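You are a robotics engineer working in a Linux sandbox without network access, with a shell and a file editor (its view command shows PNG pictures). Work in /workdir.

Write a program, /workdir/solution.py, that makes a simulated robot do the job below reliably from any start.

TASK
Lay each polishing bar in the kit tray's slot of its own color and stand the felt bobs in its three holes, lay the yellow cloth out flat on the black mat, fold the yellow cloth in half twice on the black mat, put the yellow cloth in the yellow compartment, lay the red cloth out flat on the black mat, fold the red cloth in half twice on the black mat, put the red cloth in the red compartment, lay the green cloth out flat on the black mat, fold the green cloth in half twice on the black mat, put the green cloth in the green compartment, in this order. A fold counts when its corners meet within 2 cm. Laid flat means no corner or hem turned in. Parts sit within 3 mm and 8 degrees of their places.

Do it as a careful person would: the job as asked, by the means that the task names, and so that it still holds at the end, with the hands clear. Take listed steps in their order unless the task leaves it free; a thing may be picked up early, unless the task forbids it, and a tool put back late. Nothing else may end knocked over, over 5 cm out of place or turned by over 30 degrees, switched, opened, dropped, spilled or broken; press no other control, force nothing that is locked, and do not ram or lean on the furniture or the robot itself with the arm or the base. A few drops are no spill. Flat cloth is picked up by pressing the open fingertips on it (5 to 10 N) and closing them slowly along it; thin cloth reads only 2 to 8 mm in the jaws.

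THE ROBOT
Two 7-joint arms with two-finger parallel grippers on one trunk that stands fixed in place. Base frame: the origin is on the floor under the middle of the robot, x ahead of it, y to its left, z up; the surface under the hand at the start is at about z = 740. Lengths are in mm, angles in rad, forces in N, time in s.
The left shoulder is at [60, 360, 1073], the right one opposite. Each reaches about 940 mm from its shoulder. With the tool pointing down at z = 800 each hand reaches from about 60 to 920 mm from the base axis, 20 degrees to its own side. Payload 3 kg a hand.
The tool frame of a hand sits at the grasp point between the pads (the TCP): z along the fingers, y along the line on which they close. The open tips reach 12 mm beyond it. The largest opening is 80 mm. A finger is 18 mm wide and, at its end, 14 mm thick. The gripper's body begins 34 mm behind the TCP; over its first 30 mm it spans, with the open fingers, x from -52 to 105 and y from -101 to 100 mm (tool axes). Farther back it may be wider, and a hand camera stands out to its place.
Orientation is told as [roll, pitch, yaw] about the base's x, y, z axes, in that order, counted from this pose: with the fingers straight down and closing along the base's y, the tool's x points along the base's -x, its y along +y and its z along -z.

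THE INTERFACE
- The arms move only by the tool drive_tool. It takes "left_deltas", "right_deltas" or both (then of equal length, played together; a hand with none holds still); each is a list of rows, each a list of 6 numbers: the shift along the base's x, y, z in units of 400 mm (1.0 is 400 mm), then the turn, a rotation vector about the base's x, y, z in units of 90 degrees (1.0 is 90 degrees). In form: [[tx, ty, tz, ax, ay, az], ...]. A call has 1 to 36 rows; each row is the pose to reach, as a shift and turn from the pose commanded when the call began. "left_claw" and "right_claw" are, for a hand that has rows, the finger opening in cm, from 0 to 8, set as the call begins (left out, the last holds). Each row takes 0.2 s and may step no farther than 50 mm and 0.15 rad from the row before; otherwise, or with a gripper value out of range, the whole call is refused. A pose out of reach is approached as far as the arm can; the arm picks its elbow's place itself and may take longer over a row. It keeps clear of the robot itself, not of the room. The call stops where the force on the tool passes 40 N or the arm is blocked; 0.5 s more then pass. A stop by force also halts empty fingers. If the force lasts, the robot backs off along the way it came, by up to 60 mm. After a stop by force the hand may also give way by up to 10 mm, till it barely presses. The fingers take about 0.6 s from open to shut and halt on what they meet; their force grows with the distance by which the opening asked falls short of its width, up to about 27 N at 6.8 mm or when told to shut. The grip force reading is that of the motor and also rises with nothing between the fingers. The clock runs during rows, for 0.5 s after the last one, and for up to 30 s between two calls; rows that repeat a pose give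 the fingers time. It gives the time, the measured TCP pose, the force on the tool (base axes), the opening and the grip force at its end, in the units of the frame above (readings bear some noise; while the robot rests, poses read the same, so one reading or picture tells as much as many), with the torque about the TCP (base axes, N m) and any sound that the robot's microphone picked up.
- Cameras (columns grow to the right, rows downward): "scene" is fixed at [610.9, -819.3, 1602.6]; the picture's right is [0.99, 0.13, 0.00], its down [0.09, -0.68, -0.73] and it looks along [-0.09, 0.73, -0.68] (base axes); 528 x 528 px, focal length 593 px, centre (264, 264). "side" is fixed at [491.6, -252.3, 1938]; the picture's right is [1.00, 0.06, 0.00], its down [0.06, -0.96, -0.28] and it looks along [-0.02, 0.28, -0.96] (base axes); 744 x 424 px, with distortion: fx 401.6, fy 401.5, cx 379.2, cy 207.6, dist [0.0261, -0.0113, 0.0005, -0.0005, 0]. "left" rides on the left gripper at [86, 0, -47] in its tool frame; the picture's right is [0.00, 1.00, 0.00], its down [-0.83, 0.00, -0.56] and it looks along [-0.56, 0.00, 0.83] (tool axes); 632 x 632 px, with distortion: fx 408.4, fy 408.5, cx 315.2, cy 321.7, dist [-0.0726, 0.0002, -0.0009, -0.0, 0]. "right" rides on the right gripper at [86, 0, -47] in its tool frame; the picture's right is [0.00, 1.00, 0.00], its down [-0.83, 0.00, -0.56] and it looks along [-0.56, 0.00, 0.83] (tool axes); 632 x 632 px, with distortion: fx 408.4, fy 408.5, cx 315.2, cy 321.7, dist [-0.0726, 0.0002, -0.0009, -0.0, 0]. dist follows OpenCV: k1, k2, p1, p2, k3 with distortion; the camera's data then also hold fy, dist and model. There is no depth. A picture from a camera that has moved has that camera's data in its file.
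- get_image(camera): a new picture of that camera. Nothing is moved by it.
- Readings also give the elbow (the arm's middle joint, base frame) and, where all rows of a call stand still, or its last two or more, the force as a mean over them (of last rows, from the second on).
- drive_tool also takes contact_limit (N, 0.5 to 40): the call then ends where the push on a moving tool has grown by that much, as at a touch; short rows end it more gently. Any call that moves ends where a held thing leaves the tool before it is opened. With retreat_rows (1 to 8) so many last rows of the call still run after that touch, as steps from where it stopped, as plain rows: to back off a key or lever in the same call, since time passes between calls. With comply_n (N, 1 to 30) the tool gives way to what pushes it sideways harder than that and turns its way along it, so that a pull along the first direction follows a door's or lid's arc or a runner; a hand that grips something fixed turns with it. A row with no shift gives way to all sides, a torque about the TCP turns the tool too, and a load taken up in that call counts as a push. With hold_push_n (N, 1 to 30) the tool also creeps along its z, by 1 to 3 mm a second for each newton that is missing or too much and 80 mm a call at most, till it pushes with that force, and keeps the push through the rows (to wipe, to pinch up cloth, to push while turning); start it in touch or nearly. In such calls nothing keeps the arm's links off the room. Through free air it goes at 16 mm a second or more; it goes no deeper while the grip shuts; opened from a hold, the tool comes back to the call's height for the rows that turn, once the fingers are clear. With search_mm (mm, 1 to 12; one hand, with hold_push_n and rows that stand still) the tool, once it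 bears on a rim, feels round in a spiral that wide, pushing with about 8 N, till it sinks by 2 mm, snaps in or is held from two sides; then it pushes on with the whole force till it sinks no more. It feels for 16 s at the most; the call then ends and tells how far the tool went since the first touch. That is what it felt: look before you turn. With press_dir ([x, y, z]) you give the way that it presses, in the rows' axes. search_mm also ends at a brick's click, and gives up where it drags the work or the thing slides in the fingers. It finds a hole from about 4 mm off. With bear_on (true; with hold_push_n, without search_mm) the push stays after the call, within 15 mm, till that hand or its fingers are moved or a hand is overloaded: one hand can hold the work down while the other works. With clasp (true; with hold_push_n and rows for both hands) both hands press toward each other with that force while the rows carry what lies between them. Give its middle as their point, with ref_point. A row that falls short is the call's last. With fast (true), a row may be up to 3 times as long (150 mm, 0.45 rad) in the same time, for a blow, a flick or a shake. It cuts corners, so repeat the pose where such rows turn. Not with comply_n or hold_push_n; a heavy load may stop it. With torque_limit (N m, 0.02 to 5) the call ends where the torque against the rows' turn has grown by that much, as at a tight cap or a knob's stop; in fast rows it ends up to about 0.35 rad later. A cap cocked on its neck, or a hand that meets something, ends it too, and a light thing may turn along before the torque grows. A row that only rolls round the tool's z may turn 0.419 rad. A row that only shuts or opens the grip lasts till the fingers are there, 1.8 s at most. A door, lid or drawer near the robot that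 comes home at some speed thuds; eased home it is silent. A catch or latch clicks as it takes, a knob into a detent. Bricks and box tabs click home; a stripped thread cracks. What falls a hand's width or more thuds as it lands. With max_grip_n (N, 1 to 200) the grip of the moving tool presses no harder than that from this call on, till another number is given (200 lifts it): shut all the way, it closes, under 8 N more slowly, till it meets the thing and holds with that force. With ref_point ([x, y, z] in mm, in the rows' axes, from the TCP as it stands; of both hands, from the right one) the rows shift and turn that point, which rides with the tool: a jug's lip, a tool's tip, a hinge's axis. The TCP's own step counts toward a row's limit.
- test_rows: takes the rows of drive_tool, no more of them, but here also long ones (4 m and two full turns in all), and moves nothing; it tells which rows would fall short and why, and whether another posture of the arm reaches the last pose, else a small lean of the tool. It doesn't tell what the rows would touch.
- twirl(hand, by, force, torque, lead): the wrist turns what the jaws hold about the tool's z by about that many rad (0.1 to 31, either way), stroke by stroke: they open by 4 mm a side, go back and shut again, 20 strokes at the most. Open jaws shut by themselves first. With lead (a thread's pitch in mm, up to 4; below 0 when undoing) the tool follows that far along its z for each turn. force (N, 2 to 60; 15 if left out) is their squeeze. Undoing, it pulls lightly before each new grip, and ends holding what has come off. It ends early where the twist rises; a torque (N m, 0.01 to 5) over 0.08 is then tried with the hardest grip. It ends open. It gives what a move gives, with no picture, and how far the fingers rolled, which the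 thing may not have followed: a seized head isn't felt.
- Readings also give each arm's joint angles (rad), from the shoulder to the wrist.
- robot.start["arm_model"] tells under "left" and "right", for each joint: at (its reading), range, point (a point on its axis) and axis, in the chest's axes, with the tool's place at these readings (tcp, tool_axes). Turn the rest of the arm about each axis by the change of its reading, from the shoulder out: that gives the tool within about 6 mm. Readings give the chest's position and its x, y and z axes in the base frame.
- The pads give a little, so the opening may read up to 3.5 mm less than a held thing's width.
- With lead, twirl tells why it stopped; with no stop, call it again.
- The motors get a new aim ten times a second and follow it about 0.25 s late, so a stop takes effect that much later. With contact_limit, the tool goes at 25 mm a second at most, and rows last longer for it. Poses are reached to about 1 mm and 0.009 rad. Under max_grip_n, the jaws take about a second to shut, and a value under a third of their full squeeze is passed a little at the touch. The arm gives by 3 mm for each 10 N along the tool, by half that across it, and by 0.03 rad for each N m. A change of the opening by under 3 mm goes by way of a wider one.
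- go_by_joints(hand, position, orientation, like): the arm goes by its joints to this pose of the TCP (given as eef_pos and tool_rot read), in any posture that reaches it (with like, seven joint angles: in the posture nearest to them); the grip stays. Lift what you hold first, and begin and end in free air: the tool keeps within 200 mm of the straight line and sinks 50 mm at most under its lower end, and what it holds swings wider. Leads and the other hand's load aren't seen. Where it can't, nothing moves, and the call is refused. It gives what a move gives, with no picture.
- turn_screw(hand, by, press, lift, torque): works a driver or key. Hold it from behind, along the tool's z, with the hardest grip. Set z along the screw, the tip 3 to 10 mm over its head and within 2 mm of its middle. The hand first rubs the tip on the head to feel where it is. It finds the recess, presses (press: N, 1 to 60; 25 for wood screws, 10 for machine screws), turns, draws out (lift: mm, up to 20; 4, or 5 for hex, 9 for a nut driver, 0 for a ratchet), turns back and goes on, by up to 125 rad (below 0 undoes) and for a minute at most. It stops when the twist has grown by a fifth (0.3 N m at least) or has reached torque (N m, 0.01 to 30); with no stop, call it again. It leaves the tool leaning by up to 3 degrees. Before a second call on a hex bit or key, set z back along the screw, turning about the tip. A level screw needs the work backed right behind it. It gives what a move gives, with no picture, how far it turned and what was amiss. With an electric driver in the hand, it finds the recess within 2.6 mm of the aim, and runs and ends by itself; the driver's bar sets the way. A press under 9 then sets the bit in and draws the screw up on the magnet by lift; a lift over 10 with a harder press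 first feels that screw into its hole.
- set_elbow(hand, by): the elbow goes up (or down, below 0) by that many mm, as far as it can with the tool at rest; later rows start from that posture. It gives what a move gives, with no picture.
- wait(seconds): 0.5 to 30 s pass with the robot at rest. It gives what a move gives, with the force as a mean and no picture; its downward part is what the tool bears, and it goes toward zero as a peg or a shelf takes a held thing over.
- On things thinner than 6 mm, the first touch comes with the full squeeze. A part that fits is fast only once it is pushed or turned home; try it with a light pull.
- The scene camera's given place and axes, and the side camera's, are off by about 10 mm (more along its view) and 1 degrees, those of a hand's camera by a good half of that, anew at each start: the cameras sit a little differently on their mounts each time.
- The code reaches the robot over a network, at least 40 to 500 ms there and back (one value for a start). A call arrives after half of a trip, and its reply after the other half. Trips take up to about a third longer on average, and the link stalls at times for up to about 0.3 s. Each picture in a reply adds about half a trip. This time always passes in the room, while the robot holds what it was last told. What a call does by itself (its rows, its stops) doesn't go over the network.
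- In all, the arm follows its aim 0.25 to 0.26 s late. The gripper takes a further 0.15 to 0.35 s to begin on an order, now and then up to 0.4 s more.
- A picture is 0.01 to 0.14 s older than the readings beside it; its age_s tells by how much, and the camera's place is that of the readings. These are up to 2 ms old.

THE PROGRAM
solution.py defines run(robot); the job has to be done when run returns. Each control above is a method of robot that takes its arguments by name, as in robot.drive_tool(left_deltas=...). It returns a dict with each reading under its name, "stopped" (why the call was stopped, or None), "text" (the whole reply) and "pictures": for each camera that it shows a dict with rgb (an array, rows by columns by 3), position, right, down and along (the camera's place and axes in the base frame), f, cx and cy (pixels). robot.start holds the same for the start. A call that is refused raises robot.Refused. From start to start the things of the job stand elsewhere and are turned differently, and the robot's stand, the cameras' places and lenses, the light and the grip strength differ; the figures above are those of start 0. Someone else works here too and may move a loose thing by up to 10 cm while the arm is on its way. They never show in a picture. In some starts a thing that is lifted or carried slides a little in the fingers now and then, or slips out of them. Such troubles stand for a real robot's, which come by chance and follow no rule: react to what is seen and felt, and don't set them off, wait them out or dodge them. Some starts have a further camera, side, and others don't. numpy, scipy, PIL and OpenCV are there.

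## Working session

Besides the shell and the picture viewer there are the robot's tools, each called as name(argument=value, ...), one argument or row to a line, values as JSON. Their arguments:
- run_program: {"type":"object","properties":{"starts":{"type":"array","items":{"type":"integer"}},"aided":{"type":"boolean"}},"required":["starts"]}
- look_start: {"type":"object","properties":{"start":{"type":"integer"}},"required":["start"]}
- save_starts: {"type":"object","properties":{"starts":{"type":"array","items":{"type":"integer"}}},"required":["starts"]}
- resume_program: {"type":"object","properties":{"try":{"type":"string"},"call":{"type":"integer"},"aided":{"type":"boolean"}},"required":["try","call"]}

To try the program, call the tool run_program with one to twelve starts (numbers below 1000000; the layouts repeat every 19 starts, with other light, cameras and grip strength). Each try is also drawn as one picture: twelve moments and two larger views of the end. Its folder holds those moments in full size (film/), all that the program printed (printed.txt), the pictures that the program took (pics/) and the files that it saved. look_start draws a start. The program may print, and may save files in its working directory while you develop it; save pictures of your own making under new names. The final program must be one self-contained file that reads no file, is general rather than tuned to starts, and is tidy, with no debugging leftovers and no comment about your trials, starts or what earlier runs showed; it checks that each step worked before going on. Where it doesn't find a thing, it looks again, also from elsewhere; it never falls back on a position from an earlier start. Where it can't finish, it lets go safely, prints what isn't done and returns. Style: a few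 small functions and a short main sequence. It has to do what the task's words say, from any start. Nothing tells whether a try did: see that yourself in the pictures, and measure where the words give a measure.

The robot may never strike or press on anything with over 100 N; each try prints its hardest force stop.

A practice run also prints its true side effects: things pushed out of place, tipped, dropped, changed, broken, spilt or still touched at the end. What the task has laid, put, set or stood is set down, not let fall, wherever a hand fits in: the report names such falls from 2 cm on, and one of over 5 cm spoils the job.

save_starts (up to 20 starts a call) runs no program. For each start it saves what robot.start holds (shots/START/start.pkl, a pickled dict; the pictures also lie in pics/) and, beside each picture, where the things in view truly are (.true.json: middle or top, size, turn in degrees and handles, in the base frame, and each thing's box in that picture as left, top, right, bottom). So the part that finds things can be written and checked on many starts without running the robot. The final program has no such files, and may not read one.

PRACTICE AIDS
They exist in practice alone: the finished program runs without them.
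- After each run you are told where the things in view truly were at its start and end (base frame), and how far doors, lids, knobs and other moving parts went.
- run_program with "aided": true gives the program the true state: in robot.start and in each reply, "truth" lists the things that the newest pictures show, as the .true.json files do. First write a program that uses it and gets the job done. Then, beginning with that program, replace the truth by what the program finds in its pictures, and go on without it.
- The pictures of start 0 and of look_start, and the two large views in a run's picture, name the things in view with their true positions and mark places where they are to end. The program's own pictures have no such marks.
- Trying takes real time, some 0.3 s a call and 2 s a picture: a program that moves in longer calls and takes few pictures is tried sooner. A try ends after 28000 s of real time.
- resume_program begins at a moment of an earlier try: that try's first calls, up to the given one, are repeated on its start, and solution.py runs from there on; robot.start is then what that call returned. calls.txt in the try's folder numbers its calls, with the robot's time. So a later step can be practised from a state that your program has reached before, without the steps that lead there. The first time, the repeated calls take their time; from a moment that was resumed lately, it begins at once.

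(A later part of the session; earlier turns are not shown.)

```bash
cd /workdir && cat exp/e9.py && cat dev.py && cat off.py && cat tmp/q2.py tmp/r1.py tmp/v19.py
```

```text
def flatness(cloth):
    try: Q,stray=cloth.quadrangle(0)
    except Trouble: log('QUAD none'); return 0,99
    s=[norm(Q[i]-Q[i-1]) for i in range(4)]
    log('QUAD',*s,'diag',norm(Q[0]-Q[2]),norm(Q[1]-Q[3]),'stray',float(stray)); return min(s),stray
def fold1(rig,mat,cloth,delta):
    u=heading(cloth.yaw(-PI/2)); v=np.cross(UP,u); mids={}
    for h in HANDS:
        out=SIDE[h]*v; a,b=cloth.corners(out); p,n=cloth.rim((a+b)/2,out)
        mids[h]=p-(INSET-1)*n-u*delta/2; log('SIDE',h,norm(a-b))
    yaw=bearing(mids['left']-mids['right'])-PI/2
    pinch(rig,{h:(mids[h],outward(h,yaw,-.1)) for h in HANDS},mat[2])
    y=PI/4; depth=(CLOTH-PINCH)/2
    let_go(rig,HANDS,22*lay(rig,mat-76*heading(y),y,1,held_span(rig)-2,depth,.1,slack=12)[0])
def fold2(rig,mat,cloth,colour,bare,inside):
    v=heading(cloth.yaw(PI/4)); a,b=cloth.corners(-v); q,n=cloth.rim((a+b)/2,-v,50); log('SIDE',norm(a-b))
    yaw=bearing(-n)-PI/2; o,m=cloth.rim(q-n*122,-n,40); log('WIDTH',norm(o-q)); R=['right']; lean=.15
    def hover(q):
        rig.go('right',at(q,mat[2]+100),outward('right',yaw,-lean),jaws=PINCH,rest=2)
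        c=find_cloth(rig.look('right'),colour,at(q,mat[2]+.7),80,.5); p,_=c.rim(at(q,mat[2]+.7),n,36); log('REFINE',(p-q)@n); return p
    q=hover(q)
    for k in range(2):
        touch(rig,{'right':(q-n*22,outward('right',yaw))},mat[2]+1.4,PINCH+12,4)
        slide(rig,{'right':(q-n*(22+bare),outward('right',yaw))},4,3); lift(rig,R,20)
        q=hover(q)
        holds={'right':(q-n*(inside-12*np.sin(lean)),outward('right',yaw,-lean))}
        if k==0: holds['left']=(o+n*(11-12*np.sin(lean)),outward('left',yaw,-lean))
        pinch(rig,holds,mat[2]+.7); rig.look('right')
        was={h:rig.tcp(h) for h in HANDS}; lift(rig,HANDS,50); p=rig.look('right'); rig.look('left')
        left=find_cloth(p,colour,at(q,mat[2]+.7),80,.5)
        pts=at(q,mat[2]+.7)-n*np.arange(3,12)[:,None,None]+np.cross(UP,n)*np.arange(-10,10)[:,None]
        share=float((coloured(p.sample(pts),colour)>0).mean()); log('UNDER',share)
        if share<.5 or k: break
        rig.follow({h:[(was[h]+3*UP,None)] for h in HANDS},step=10)
        press(rig,R,4); rig.stay(R,jaws=PINCH,hold_push_n=4); lift(rig,R,30)
    let_go(rig,HANDS,22*lay(rig,mat+vec(-40,15,0),0,1,held_span(rig),(CLOTH-PINCH)/2,lean)[0])
def inspect(rig,corner,pitch=-.1):
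    rig.go('right',*rig.viewpoint('right',corner,165,outward('right',-PI/4,pitch)),jaws=80,rest=1); rig.look('right')
def stow(rig,mat,cloth,colour,kind,goal):
    R=['right']
    for k in range(2):
        u=heading(cloth.yaw(0)); a,b=cloth.corners(u); edge,out=cloth.rim((a+b)/2,u); L=norm(edge-cloth.rim(sum(cloth.corners(-u))/2,-u)[0])
        op,force,thick=((44,10,5.6),(34,10,5.6),(54,10,5.6),(44,20,4.5))[(kind+k)%4]
        ax=lambda o:spin(min(thick/(o+14),.22)*np.cross(UP,out))@outward('right',wrap(bearing(out),PI))
        touch(rig,{'right':(edge-(op/2-4)*out,ax(op))},mat[2]+1,op,force); start=rig.tcp('right'); rig.look('right')
        steps=np.linspace(op,0,int(op/7)+1)[1:]
        for i,o in enumerate(steps):
            goal_=start-out*(op-max(o,8))/2
            rig.follow({'right':[(at(goal_,rig.tcp('right')[2]),ax(o))]},step=2.5,jaws=o,hold_push_n=force)
            if i in(1,3): rig.look('right')
        rig.stay(R,jaws=0); log('CLAMP',op,force,thick,rig.width('right')); rig.look('right')
        if rig.width('right')>4.6 or k: break
        rig.stay(R,jaws=op,hold_push_n=5); lift(rig,R,60); cloth=view_mat(rig,mat,colour)
    hang_=L-op+4
    rig.move({'right':[(rig.tcp('right')+25*UP,None),(rig.tcp('right')+(hang_+60)*UP-40*out,outward('right'))]},step=20,ease=True,rest=1)
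    rig.go('left',*rig.viewpoint('left',rig.tcp('right')-50*UP,300,outward('left',-.9,-.5)),rest=1); rig.look('left')
    tail=goal-vec(L/2+8,0,0)
    rig.move({'left':[rest_pose('left')],'right':[(rig.tcp('right')+30*UP,None),(tail+vec(0,0,hang_+85),None)]},step=30,ease=True,rest=2)
    rig.move({'right':[(tail+vec(0,0,hang_+TIP),None),(tail+vec(hang_-14,0,48),None),(tail+vec(hang_+12,0,24),None)]},step=15,ease=True)
    rig.look('right')
    rig.stay(R,jaws=50); rig.look('right'); lift(rig,R,90)
    rig.go('right',*rig.viewpoint('right',goal,260,outward('right',0,.4)),jaws=80,rest=1); rig.look('right')
def drop(rig,mat):
    held=[h for h in HANDS if .6<rig.width(h)<15]
    if held:
        rig.follow({h:[(at(rig.tcp(h),max(rig.tcp(h)[2],900)),None),(at(mat,max(rig.tcp(h)[2],900))+vec(0,SIDE[h]*70,0),outward(h)),(mat+vec(0,SIDE[h]*70,50),None)] if h in held else [(at(rig.tcp(h),1000),None),rest_pose(h)] for h in HANDS}); let_go(rig,held)
    else: lift(rig,HANDS,60); rig.stay(HANDS,jaws=80)
def run(robot):
    robot=Spy(robot); rig=Rig(robot); w=which(robot); log('layout',w); colour='yellow'
    try:
        mat,yaw=calibrate(rig); log('mat',mat,np.degrees(yaw)); mat[2]+=.8
        near=mat+vec(113,-252,TRAY_HEIGHT-3); ins=survey(rig,'right',near,lambda p:find_insert(p,near),'insert')
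        goal=at(ins.middle-166*heading(ins.yaw),mat[2]+3)
        near=at(mat+vec(90,200,0),mat[2]+10)
        cloth=survey(rig,'left',near,lambda p:find_cloth(p,colour,near),'cloth')
        for k in range(2):
            try: open_up(rig,mat,colour,take_diagonal(rig,mat,colour,cloth))
            except Trouble as e: log('TROUBLE',e); drop(rig,mat)
            cloth=view_mat(rig,mat,colour); flatness(cloth)
            if cloth.area>.7*CLOTH**2: break
        else: return
        park(rig,'right')
        for j in range(4):
            tab,back=((30,22),(34,14),(26,18))[(w+j//2)%3]; log('LAYFLAT',j,tab,back)
            try:
                if j%2==0: lay_flat(rig,mat,cloth,tab,back)
                elif m<234:
                    P,y=far_hem(cloth,22); ends=cloth.corners(-heading(y))
                    draw_out(rig,mat,P,{h:(P[h]+heading(y)*max(CLOTH-22+8-(P[h]-e)@heading(y),8),outward(h,SKEW,-TUCK)) for h,e in zip(HANDS,ends)})
                else: continue
            except Trouble as e: log('TROUBLE',e); drop(rig,mat)
            cloth=view_mat(rig,mat,colour); m,stray=flatness(cloth)
            if m>234 and stray<8: break
            if cloth.area<.7*CLOTH**2: return
        delta=(4,8)[w//2%2]; log('DELTA',delta)
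        fold1(rig,mat,cloth,delta); cloth=view_mat(rig,mat,colour); flatness(cloth)
        fold2(rig,mat,cloth,colour,(12,17)[w%2],4); cloth=view_mat(rig,mat,colour); flatness(cloth)
        inspect(rig,cloth.corners(vec(-1,0,0))[0])
        stow(rig,mat,cloth,colour,(w+w//4)%4,goal)
    except Exception: log(traceback.format_exc())


# ---------------------------------------------------------------- DEV
import time, pickle, traceback
def log(*a):
    with open('log.txt','a') as f: print(*[str(np.round(x.astype(float),1).tolist()).replace(' ','') if isinstance(x,np.ndarray) else ('%.2f'%x if isinstance(x,float) else x) for x in a],file=f)
class Spy:
    def __init__(s,robot):
        s._r=robot; s.start=robot.start; s.Refused=robot.Refused; s.last=robot.start; s.n=0; s.k=0; s.t0=time.time()
    def _who(s):
        return '/'.join(f.name for f in traceback.extract_stack()[:-2] if f.name not in('drive','follow','move','go','stay','look','wait','run','<module>','_run','<lambda>','<dictcomp>','<listcomp>') and f.filename==traceback.extract_stack()[-1].filename)[-48:]
    def drive_tool(s,**kw):
        if 'left_deltas' in kw and 'right_deltas' in kw and len(kw['left_deltas'])>8 and hasattr(s._r,'test_rows'):
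            r=s._r.test_rows(left_deltas=kw['left_deltas'],right_deltas=kw['right_deltas']); s.k+=1
            if s.k==1 or 'short by' in r['text']: log('test',list(r)[:5],r['text'][:300].replace('\n','|'))
        L=s.last=s._r.drive_tool(**kw); hs=[h for h in HANDS if h+'_deltas' in kw]
        log('t%.0f'%L['t'],s._who(),'n%d'%len(kw[hs[0]+'_deltas']),*['%s%s F%s w%s g%.0f'%(h[0],str(np.round(L[h+'_eef_pos'],1).tolist()).replace(' ',''),str(np.round(L[h+'_wrist_force']).astype(int).tolist()).replace(' ',''),L[h+'_width'],L[h+'_grip_force'])+(' T%s'%str(np.round(100*np.array(L[h+'_ft_torque'])@tool(*L[h+'_tool_rot'][::-1])).astype(int).tolist()[:2]).replace(' ','') if 'hold_push_n' in kw else '') for h in hs],(L['stopped'] or '')[:100],*[l[:200] for l in L['text'].split('\n') if not l.startswith(('left_','right_','left j','right j','t:','chest','stopped','stops so'))])
        return L
    def wait(s,**kw):
        s.last=s._r.wait(**kw); return s.last
    def test_rows(s,**kw):
        r=s._r.test_rows(**kw); log('test',r['text'][:200]); return r
    def get_image(s,camera):
        r=s._r.get_image(camera=camera); s.n+=1
        p=dict(r['pictures'][camera]); p['truth']=r.get('truth'); p['state']={k:v for k,v in s.last.items() if k not in('pictures','truth','text')}; p['cam']=camera; p['who']=s._who()
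        p['rgb']=cv2.imencode('.png',p['rgb'])[1]
        if RIG and camera in HANDS: p['mount']=RIG[0].mount[camera]; p['gains']=RIG[0].gains[camera]; p['place']=RIG[0].camera[camera][0]
        pickle.dump(p,open('s%03d.pkl'%s.n,'wb')); log('  pic',s.n,camera,p['who'])
        return r
    def __getattr__(s,k): return getattr(s._r,k)
RIG=[]
_init=Rig.__init__
def _init2(self,robot):
    _init(self,robot); RIG[:]=[self]
Rig.__init__=_init2
def seed(robot):
    return int(abs(robot.start['left_eef_pos'][0])*10)
def which(robot):
    return min(IDS,key=lambda s:abs(IDS[s]-robot.start['left_eef_pos'][0]))
IDS={0: 564.2, 1: 460.8, 2: 507.4, 3: 591.9, 4: 500.1, 5: 537.1, 6: 498.7, 7: 587.8, 8: 592.0, 9: 498.0, 10: 444.6, 11: 512.4, 12: 453.9, 13: 481.7, 14: 437.4, 15: 452.8, 16: 461.4, 17: 487.4, 18: 426.4}
"""offline helpers"""
import glob, pickle, os
exec(''.join(open(f).read() for f in sorted(glob.glob('/workdir/src/[a-y]_*.py'))),globals())
def log(*a): print(*[np.round(x,1) if isinstance(x,np.ndarray) else x for x in a])
def load(path,mount=None,gains=None):
    d=pickle.load(open(path,'rb'))
    if d['rgb'].ndim<3: d['rgb']=cv2.imdecode(d['rgb'],1)
    st=d['state']; h=d['cam']; place=vec(*st[h+'_eef_pos'])+tool(*st[h+'_tool_rot'][::-1])@d.get('place',vec(86,0,-47)) if h in HANDS else vec(*d['position'])
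    p=Picture(d,place,d.get('mount',np.zeros(6)) if mount is None else mount,d.get('gains',np.ones(3)) if gains is None else gains); p.d=d; p.path=path
    return p
def pics(run,who=None):
    out=[]
    for f in sorted(glob.glob(f'/workdir/runs/{run}/s[0-9]*.pkl')):
        d=pickle.load(open(f,'rb'))
        if who is None or who in d.get('who',''): out.append(load(f))
    return out
def bgr(rgb): return np.clip(rgb,0,255).astype(np.uint8)[:,:,::-1].copy()
def sheet(ims,cols=4,size=400,out='/workdir/tmp/m.png',labels=None):
    o=[]
    for i,im in enumerate(ims):
        h,w=im.shape[:2]; s=size/max(h,w); im=cv2.resize(im,(int(w*s),int(h*s)),interpolation=cv2.INTER_AREA if s<1 else cv2.INTER_CUBIC)
        c=np.zeros((size,size,3),np.uint8); c[:im.shape[0],:im.shape[1]]=im
        if labels: cv2.putText(c,str(labels[i]),(3,14),0,.5,(255,0,255),1)
        o.append(c)
    while len(o)%cols: o.append(o[0]*0)
    cv2.imwrite(out,np.vstack([np.hstack(o[i:i+cols]) for i in range(0,len(o),cols)]))

def hsv(rgb):
    hue, saturation, value = cv2.split(cv2.cvtColor(cv2.GaussianBlur(rgb, (0, 0), 0.8), cv2.COLOR_RGB2HSV))
    return np.where(hue > 240, hue - 360, hue), saturation, value
from off import *
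import sys
# RUN cols size  start:pic,pic ...
run=sys.argv[1]; ims=[];lab=[]
for a in sys.argv[4:]:
    s,ks=a.split(':')
    for k in ks.split(','):
        p=load('runs/%s_start%s/s%03d.pkl'%(run,s,int(k))); im=bgr(p.rgb*1.3)
        if p.d['cam']=='scene': im=cv2.resize(im[130:330,130:330],(600,600))
        ims.append(im); lab.append('%s:%s %s %s'%(s,k,p.d['cam'][0],p.d['who'][-12:]))
sheet(ims,int(sys.argv[2]),int(sys.argv[3]),labels=lab)
from off import *
import sys
# RUN cols size start:pic,...   top plans with contrast
run=sys.argv[1]; ims=[];lab=[]
for a in sys.argv[4:]:
    s,ks=a.split(':')
    for k in ks.split(','):
        p=load('runs/%s_start%s/s%03d.pkl'%(run,s,int(k))); c=None
        for col in('yellow','red','green'):
            d=find_cloth(p,col,vec(480,130,744.4),200)
            if d and (c is None or d.area>c.area): c=d
        R=np.abs(c.edge-c.middle).max()+12
        pl=Plan(p,c.middle,R,2*R/640); m=np.median(c.plan.rgb[c.mask].max(axis=1))
        im=np.clip((pl.rgb/m)**1.8*200,0,255); ims.append(bgr(im)[::-1,::-1].copy()); lab.append('%s:%s %.3f'%(s,k,c.area/CLOTH**2))
sheet(ims,int(sys.argv[2]),int(sys.argv[3]),labels=lab)
from off import *
import sys
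run=sys.argv[1]; ims=[];lab=[]; N=int(sys.argv[2])
for s in sys.argv[3:]:
    P=[p for p in pics('%s_start%s'%(run,s)) if p.d['who'].endswith('view_mat')][:N]
    for p in P:
        pl=Plan(p,(vec(430,180,745) if s=="15" else vec(480,130,745)),190,1.7); ims.append(bgr(pl.rgb*1.4)[::-1,::-1].copy()); lab.append(s+p.path[-8:-4]+p.d['who'][-4:])
    for k in range(N-len(P)): ims.append(ims[-1]*0); lab.append('')
sheet(ims,N,min(200,1950//N),labels=lab)
```

```bash
cd /workdir && cat src/b_mat.py src/c_parts.py exp/e2.py; ./py tmp/q2.py 018 4 480 4:23,24,25,26 0:23,24,25,26; grep -n "pic\|LAYFLAT\|CLOTH\|QUAD" runs/018_start4/log.txt | tail -30
```

```text
# ---------------------------------------------------------------- the mat and the cameras

MAT, MAT_THICK = 300.0, 3.0
CALIBRATION_VIEWS = ((0.0, 0.3, 400), (1.3, -0.05, 400), (2.3, 0.25, 370), (3.2, 0.6, 340))  # yaw, pitch, distance


def rest_pose(hand):
    return vec(430, SIDE[hand] * 430, 1060), outward(hand)


def rough_mat(picture, z):
    """Middle and bearing of the dark square of the mat's size, or None."""
    plan = Plan(picture, at(picture.eye + picture.axes[:, 2] * (picture.eye[2] - z), z), 450, 2.0)
    grey = cv2.GaussianBlur(plan.rgb.max(axis=2), (0, 0), 1)
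    for level in np.percentile(grey[plan.seen], [20, 30, 40, 15, 50, 10]):
        for part in patches(opened(plan.seen & (grey < 1.25 * level), 11), 0.75 * (MAT / 2) ** 2):
            middle, length, width, yaw = box_round(plan.place(outline(part)))
            if max(abs(length - MAT), abs(width - MAT)) < 20:
                return middle, wrap(yaw, PI / 2)
    return None


def mat_edge(picture, middle, bearing_out):
    """Two pixels on the side of the mat that faces that way, or None."""
    out, along = heading(bearing_out), heading(bearing_out + PI / 2)
    across, places = np.arange(-40, 40, 0.25), np.linspace(-0.42, 0.42, 41) * MAT
    points = middle + np.outer(places, along)[:, None] + np.outer(across + MAT / 2, out)
    grey = np.mean([picture.sample(points + along * shift).mean(axis=2) for shift in (-2, 0, 2)], axis=0)
    light = gaussian_filter1d(grey, 4, axis=1) > 1.25 * np.median(grey[:, :40], axis=1, keepdims=True)
    slope, columns = gaussian_filter1d(grey, 3, axis=1, order=1) ** 3, np.arange(len(across))
    best = (slope * (np.abs(columns - light.argmax(axis=1)[:, None]) < 10)).argmax(axis=1)
    weight = np.maximum(slope, 1e-9) * (np.abs(columns - best[:, None]) <= 6)
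    edge = weight @ across / weight.sum(axis=1)
    rise, offset = siegelslopes(edge, places)
    good = light.any(axis=1) & (np.abs(edge - offset - rise * places) < 0.4)
    if good.sum() < 18:
        return None
    ends = places[good][[0, -1]]
    line = np.polyval(np.polyfit(places[good], edge[good], 1), ends)
    return picture.project(middle + np.outer(ends, along) + np.outer(line + MAT / 2, out))


def fit_mounts(pictures, middle, yaw):
    """Each camera's offset on its mount and the mat's pose that agree with all pictures."""
    spread, shake = np.repeat([5, 0.01], 3), 0.001
    views = [(index, picture) for index, hand in enumerate(HANDS) for picture in pictures[hand]]
    edges = [[mat_edge(picture, middle, yaw + side * PI / 2) for side in range(4)] for _, picture in views]

    def misfit(x):
        mounts, shakes, errors = x[4:16].reshape(2, 6) * spread, x[16:].reshape(-1, 3) * shake, []
        for (index, picture), own, sides in zip(views, shakes, edges):
            picture.remount(mounts[index] + np.r_[0, 0, 0, own])
            for side, pixels in enumerate(sides):
                out = heading(x[3] / 100 + side * PI / 2)
                foot_shows = (picture.eye - middle) @ out > MAT / 2
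                if pixels is not None:
                    errors.extend((picture.on_plane(pixels, x[2] - MAT_THICK * foot_shows) - x[:3]) @ out - MAT / 2)
        return np.r_[errors, 0.15 * x[4:]]

    first = np.r_[middle, yaw * 100, np.zeros(12 + 3 * len(views))]
    fit = least_squares(misfit, least_squares(misfit, first).x, loss="soft_l1", f_scale=0.4)
    errors = np.abs(fit.fun[:4 - len(first)])
    if len(errors) < 6 * len(views) or np.median(errors) > 0.4:
        raise Trouble("the cameras do not agree on the mat")
    return dict(zip(HANDS, fit.x[4:16].reshape(2, 6) * spread)), fit.x[:3], fit.x[3] / 100


def find_mat(rig):
    for y in (180, 330, 30):
        rig.go("left", *rig.viewpoint("left", vec(480, y, 743), 480, tool(0, 0.45)), jaws=80, rest=1)
        found = rough_mat(rig.look("left"), 743)
        if found:
            return found
    raise Trouble("the mat is not in sight")


def calibrate(rig):
    """Find the mat, and from several views of it where the cameras sit and how they tint."""
    rig.move({hand: [(at(rig.tcp(hand), 1060), None), rest_pose(hand)] for hand in HANDS}, jaws=80)
    middle, yaw = find_mat(rig)
    pictures = {hand: [] for hand in HANDS}
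    for hand in HANDS:
        for turn, pitch, distance in CALIBRATION_VIEWS:
            rig.go(hand, *rig.viewpoint(hand, middle, distance, tool(-SIDE[hand] * turn, pitch)), rest=2)
            pictures[hand].append(rig.look(hand))
        rig.go(hand, *rest_pose(hand))
        tint = np.median([np.median(Plan(p, middle, 100, 4.0).rgb, axis=(0, 1)) for p in pictures[hand]], axis=0)
        rig.gains[hand] = tint.mean() / tint
    rig.mount, middle, yaw = fit_mounts(pictures, middle, yaw)
    return middle, yaw
# ---------------------------------------------------------------- bars and bobs

BAR_COLOURS = ("white", "brown", "blue")
BAR_LENGTH, BAR_WIDTH, BAR_HEIGHT = 90.0, 28.0, 24.0
BOB_WIDTH, BOB_LENGTH, BOB_TOP = 18.0, 52.0, 58.0
TRAY_HEIGHT, TRAY_FLOOR = 34.0, 6.0
SLOT_PITCH, MARK_TO_SLOT, SLOT_DEPTH, HOLE_DEPTH = 52.0, 63.0, 11.0, 20.0
REST_JOINTS = vec(-0.1, -0.5, 0, 2.6, 0, 1.1, -1.7)
SURVEY = ((0, 0, 380), (0, 0, 500), (-60, 170, 450), (-60, -170, 450), (-200, 0, 450))  # shift in x and y, distance


class Insert:
    """The part of the tray with the slots and holes, known from the coloured mark before each slot."""

    def __init__(self, marks):
        self.yaw = wrap(box_round(np.array(list(marks.values())))[3] + PI / 2, PI)
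        ahead, across, row = heading(self.yaw), heading(self.yaw + PI / 2), np.mean(list(marks.values()), axis=0)
        self.middle = row + MARK_TO_SLOT * ahead
        self.slots = {colour: self.middle + across * SLOT_PITCH * round((mark - row) @ across / SLOT_PITCH)
                      for colour, mark in marks.items()}
        self.holes = [self.middle + MARK_TO_SLOT * ahead + across * SLOT_PITCH * i for i in (-1, 0, 1)]

    def covers(self, point):
        offset = (point - self.middle) @ spin(UP * self.yaw)
        return max(abs(offset[:2])) < 80


def find_insert(picture, near):
    plan = Plan(picture, near, 200, 0.6)
    for marks in product(*([middle for middle, _ in faces(plan, colour, 25, 21, 3.5)] for colour in BAR_COLOURS)):
        gaps = sorted(norm(a - b) for a, b in combinations(marks, 2))
        if np.allclose(gaps, vec(1, 1, 2) * SLOT_PITCH, atol=2.5):
            return Insert(dict(zip(BAR_COLOURS, marks)))
    return None


def find_bars(picture, colour, near):
    return faces(Plan(picture, near, 250), colour, BAR_LENGTH - 1, BAR_WIDTH - 1, 5)


def find_bobs(picture, near):
    return faces(Plan(picture, near, 220, 0.7), "white", BOB_WIDTH - 1, BOB_WIDTH - 1, 3.5)


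def overreach(hand, point):
    """How far beyond the easy reach of an upright tool a point on the table lies."""
    return np.linalg.norm(point[..., :2] - vec(60, SIDE[hand] * 360), axis=-1) - 780


def upright(hand, point, yaw):
    """Tool axes for taking something there, leaning no more than the reach asks for."""
    return tool(yaw, -np.clip(overreach(hand, point) / 170, 0, 0.4))


def park(rig, hand):
    """Send a hand to its rest and untwist its arm."""
    point, axes = rest_pose(hand)
    if norm(rig.tcp(hand) - point) > 10:
        rig.move({hand: [(at(rig.tcp(hand), max(rig.tcp(hand)[2], 900)), None), (point, axes)]})
    if np.abs(rig.state[hand + "_joint angles"] - REST_JOINTS).max() > 0.7:
        log('UNTWIST', hand, np.array(rig.state[hand + "_joint angles"]))
        try:
            rig.state = rig.robot.go_by_joints(hand=hand, position=point.tolist(), orientation=[0, 0, -SIDE[hand] * PI / 2],
                                               like=REST_JOINTS.tolist())
            log('UNTWISTED', np.array(rig.state[hand + "_joint angles"]), rig.state['t'])
        except rig.robot.Refused as e:
            log('REFUSED', e)


def take_over(rig, hand):
    """Send the other hand out of this one's way."""
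    park(rig, OTHER[hand])


def travel(rig, hand, point, axes, clear=890, **options):
    """Go there by way of a height that clears everything on the table."""
    here, way = rig.tcp(hand), []
    if norm((point - here)[:2]) > 30:
        way = [(at(end, clear), turned) for end, turned in ((here, None), (point, axes)) if end[2] < clear]
    rig.move({hand: way + [(point, axes)]}, **options)


def survey(rig, hand, near, find, what):
    """Look for something about near, from one place after another."""
    take_over(rig, hand)
    for dx, dy, distance in SURVEY:
        target = near + vec(dx, dy, 0)
        axes = tool(0, np.interp(target[0], [520, 720], [0.45, 0.1]))
        travel(rig, hand, *rig.viewpoint(hand, target, distance, axes), jaws=80, rest=1)
        found = find(rig.look(hand))
        if found:
            return found
    raise Trouble(f"{what} is not in sight")


def pick_up(rig, hand, top, yaw, find, width, depth):
    """Take the part whose top was seen there, the TCP so deep below that top; find gives (top, yaw) pairs."""
    take_over(rig, hand)
    for _ in range(4):
        travel(rig, hand, top + 60 * UP, upright(hand, top, wrap(yaw, PI)), jaws=width + 8, rest=1)
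        seen = [found for found in find(rig.look(hand), top) if norm(found[0] - top) < 130]
        if not seen:
            raise Trouble("the part is no longer there")
        was, (top, yaw) = top, min(seen, key=lambda found: norm(found[0] - top))
        if norm(top - was) < 8:
            break
    axes = upright(hand, top, wrap(yaw, PI))
    rig.go(hand, top + (TIP + 6) * UP, axes)
    blocked = rig.follow({hand: [(top - depth * UP, axes)]}, contact_limit=6)
    if not blocked:
        rig.stay([hand], jaws=0)
    holds = not blocked and abs(rig.width(hand) - width + 1.5) < 3.5
    grip = (rig.tcp(hand) - top) @ spin(UP * wrap(yaw, PI))
    if not holds:
        rig.stay([hand], jaws=width + 8)
    rig.go(hand, rig.tcp(hand) + 35 * UP, step=20)
    if not holds:
        raise Trouble("the fingers missed the part")
    return grip


def lower_into(rig, hand, place, axes, depth, offsets):
    """Lower what is held, its foot at the rim when the TCP is at place, until it has sunk that deep."""
    for offset in offsets:
        rig.go(hand, place + offset + 4 * UP, axes, step=25, rest=1)
        rig.follow({hand: [(place + offset - (depth + 12) * UP, axes)]}, contact_limit=3, step=4)
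        log('   sunk', place[2] - rig.tcp(hand)[2], offset)
        if rig.tcp(hand)[2] < place[2] - 0.6 * depth:
            return True
        rig.go(hand, at(rig.tcp(hand), place[2] + 4))
    return False
def truth(robot,name,near):
    T=[t for t in robot.last.get('truth') or [] if name in t['name'] and 'centre' in t]
    if not T: return None
    t=min(T,key=lambda t:norm(vec(*t['centre'])-near)); return t['centre'],t.get('yaw'),t.get('tilt')
def parts(robot,rig,mat):
    table=mat[2]-MAT_THICK
    near=at(mat+vec(80,-250,0),table+TRAY_HEIGHT)
    insert=survey(rig,'right',near,lambda p:find_insert(p,near),'the tray'); log('insert',insert.middle,np.degrees(insert.yaw))
    rig.move({'right':[rest_pose('right')]})
    for colour in BAR_COLOURS:
      try:
        near=at(mat+vec(230,-70,0),table+BAR_HEIGHT)
        find=lambda p,near:[b for b in find_bars(p,colour,near) if not insert.covers(b[0])]
        top,yaw=survey(rig,'left',near,lambda p:find(p,near),'bar')[0]
        hand='left'
        grip=pick_up(rig,hand,top,yaw,find,BAR_WIDTH,-1.5); log('grip',grip,truth(robot,colour+' pol',top))
        pitch=rig.state[hand+'_tool_rot'][1]
        travel(rig,hand,insert.middle+vec(0,0,110),tool(insert.yaw,pitch),rest=1)
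        insert=find_insert(rig.look(hand),insert.middle) or insert; log('insert',insert.middle,np.degrees(insert.yaw))
        place=insert.slots[colour]+spin(UP*insert.yaw)@grip+BAR_HEIGHT*UP; axes=tool(insert.yaw,pitch)
        rig.go(hand,place+20*UP,axes,rest=1); rig.look(hand); robot.wait(seconds=.5); log('held',truth(robot,colour+' pol',place),rig.tcp(hand))
        ok=lower_into(rig,hand,place,axes,SLOT_DEPTH,[vec(x,y,0) for x,y in((0,0),(1.2,0),(-1.2,0),(0,1),(0,-1),(2.4,0),(-2.4,0))])
        rig.stay([hand],jaws=38); rig.go(hand,rig.tcp(hand)+90*UP,rest=1); rig.look(hand); robot.wait(seconds=.5)
        log('RESULT',colour,ok,truth(robot,colour+' pol',place))
      except Trouble as e: log('TROUBLE',e)
    for k in range(3):
      try:
        near=at(mat+vec(280,-240,0),table+BOB_TOP)
        find=lambda p,near:[(b[0],0.0) for b in find_bobs(p,near) if not insert.covers(b[0])]
        hand='right'
        top,yaw=min(survey(rig,hand,near,lambda p:find(p,near),'bob'),key=lambda b:b[0][0])
        grip=pick_up(rig,hand,top,yaw,find,BOB_WIDTH,8); log('grip',grip,truth(robot,'bob',top))
        pitch=rig.state[hand+'_tool_rot'][1]
        travel(rig,hand,insert.middle+vec(15,0,120),tool(insert.yaw,pitch),rest=1)
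        insert=find_insert(rig.look(hand),insert.middle) or insert; log('insert',insert.middle,np.degrees(insert.yaw))
        place=insert.holes[k]+spin(UP*insert.yaw)@grip+BOB_LENGTH*UP; axes=tool(insert.yaw,pitch)
        rig.go(hand,place+15*UP,axes,rest=1); rig.look(hand); robot.wait(seconds=.5); log('held',truth(robot,'bob',place),rig.tcp(hand))
        ok=lower_into(rig,hand,place,axes,HOLE_DEPTH,[vec(x,y,0) for x,y in((0,0),(.8,0),(-.8,0),(0,.8),(0,-.8),(1.6,0),(-1.6,0),(2.4,0),(-2.4,0))])
        rig.stay([hand],jaws=28); rig.go(hand,rig.tcp(hand)+70*UP,rest=1); rig.look(hand); robot.wait(seconds=.5)
        log('RESULT bob',k,ok,truth(robot,'bob',place))
      except Trouble as e: log('TROUBLE',e)
def hang(robot,rig,mat,colour):
    near=at(mat+vec(90,200,0),mat[2]+10)
    plan,mask=survey(rig,'left',near,lambda p:find_cloth(p,colour,near),'cloth')
    point,yaw=heap_pinch(plan,mask,40); log('heap',point,yaw)
    travel(rig,'left',at(point,830),tool(yaw),jaws=40)
    rig.follow({'left':[(at(point,mat[2]+20),None)]},step=20)
    pinch(rig,['left'])
    rig.follow({'left':[(rig.tcp('left')+40*UP,None)]},step=20)
    station=vec(470,100,HANG_HEIGHT); holder='left'
    rig.move({'left':[(at(point,1080),None),(station,outward('left'))],'right':[watching('right',station,.45)]},ease=True)
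    for it in range(2):
        free=OTHER[holder]; s=SIDE[free]
        tip,err=lowest_tip(rig,holder,colour); log('tip',tip,err,'len',norm(tip-station))
        level=outward(free,0,-PI/2); goal=at(tip,max(tip[2]+12,925))
        rig.go(free,goal+vec(0,s*110,0),level,jaws=60,rest=1); rig.look(free)
        rig.go(free,goal,step=35); rig.stay([free],jaws=0); rig.look(free)
        away=unit(goal-station)
        st=rig.follow({free:[(goal+45*away,None)]},contact_limit=3)
        ln=norm(rig.tcp(free)-rig.tcp(holder)); log('span',ln,st,rig.width(free))
        if not st:
            rig.go(free,goal+vec(0,s*110,0),jaws=60); continue
        d=np.clip(.7*ln,150,200)
        rig.follow({free:[(at(station,1050)+vec(0,s*90,0),outward(free,0,-.8)),(at(station,1160)+vec(0,s*20,0),outward(free))],holder:[(at(station,1190)+vec(0,-s*(d-120),0),None),(at(station,1120)+vec(0,s*(20-d),0),outward(holder,0,-.7))]},ease=True)
        rig.stay([holder],jaws=70)
        rig.follow({free:[(station,outward(free))],holder:[watching(holder,station,.45)]},ease=True)
        holder=free
    free=OTHER[holder]
    tip,err=lowest_tip(rig,holder,colour); log('tip',tip,err,'len',norm(tip-station))
    rig.look(holder)
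    scan(rig,holder,station)
def scan(rig,holder,station):
    free=OTHER[holder]
    for a in np.linspace(-2.4,2.4,9):
        rig.go(holder,station,outward(holder,a),ease=True,rest=1); rig.look(free)
    rig.go(holder,station,outward(holder,1.2),ease=True,rest=1); rig.look(free)
def run(robot):
    robot=Spy(robot); rig=Rig(robot); w=which(robot); log('layout',w)
    try:
        mat,yaw=calibrate(rig); log('mat',mat,np.degrees(yaw))
        parts(robot,rig,mat)
        hang(robot,rig,mat,('yellow','red','green')[w%3])
    except Exception: log(traceback.format_exc())
54:  pic 16 left take_diagonal/catch/lowest_tip
56:  pic 17 left take_diagonal/catch/lowest_tip
66:  pic 18 right take_diagonal/catch/lowest_tip
68:  pic 19 right take_diagonal/catch/lowest_tip
70:  pic 20 right take_diagonal/catch/lowest_tip
82:  pic 21 left open_up/view_mat
83:CLOTH area 0.506 [369.1,159.6,745.3] 243.04 227.49 -0.76
99:  pic 22 right view_mat
100:CLOTH area 0.862 [487.1,142.9,745.3] 243.86 216.06 -1.45
101:QUAD 237.63 211.21 238.14 214.27 diag 317.17 321.08 stray 10.59
105:LAYFLAT 0 34 14
118:  pic 23 left lay_flat
119:  pic 24 right lay_flat
123:  pic 25 left lay_flat
124:  pic 26 right lay_flat
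135:  pic 27 right view_mat
136:CLOTH area 0.745 [468.3,117.3,745.3] 251.17 187.42 -1.45
137:QUAD 242.38 181.63 240.92 178.99 diag 304.04 298.94 stray 6.72
138:LAYFLAT 1 34 14
149:  pic 28 right view_mat
150:CLOTH area 0.702 [504.9,134.3,745.3] 248.38 179.92 1.51
151:QUAD 243.55 161.65 241.07 180.60 diag 290.36 302.50 stray 8.23
152:LAYFLAT 2 26 18
165:  pic 29 left lay_flat
166:  pic 30 right lay_flat
170:  pic 31 left lay_flat
171:  pic 32 right lay_flat
188:  pic 33 right view_mat
189:CLOTH area 0.532 [482.1,122.3,745.3] 265.89 139.23 -1.48
190:QUAD 261.33 141.71 259.19 106.61 diag 292.39 283.18 stray 22.33
```

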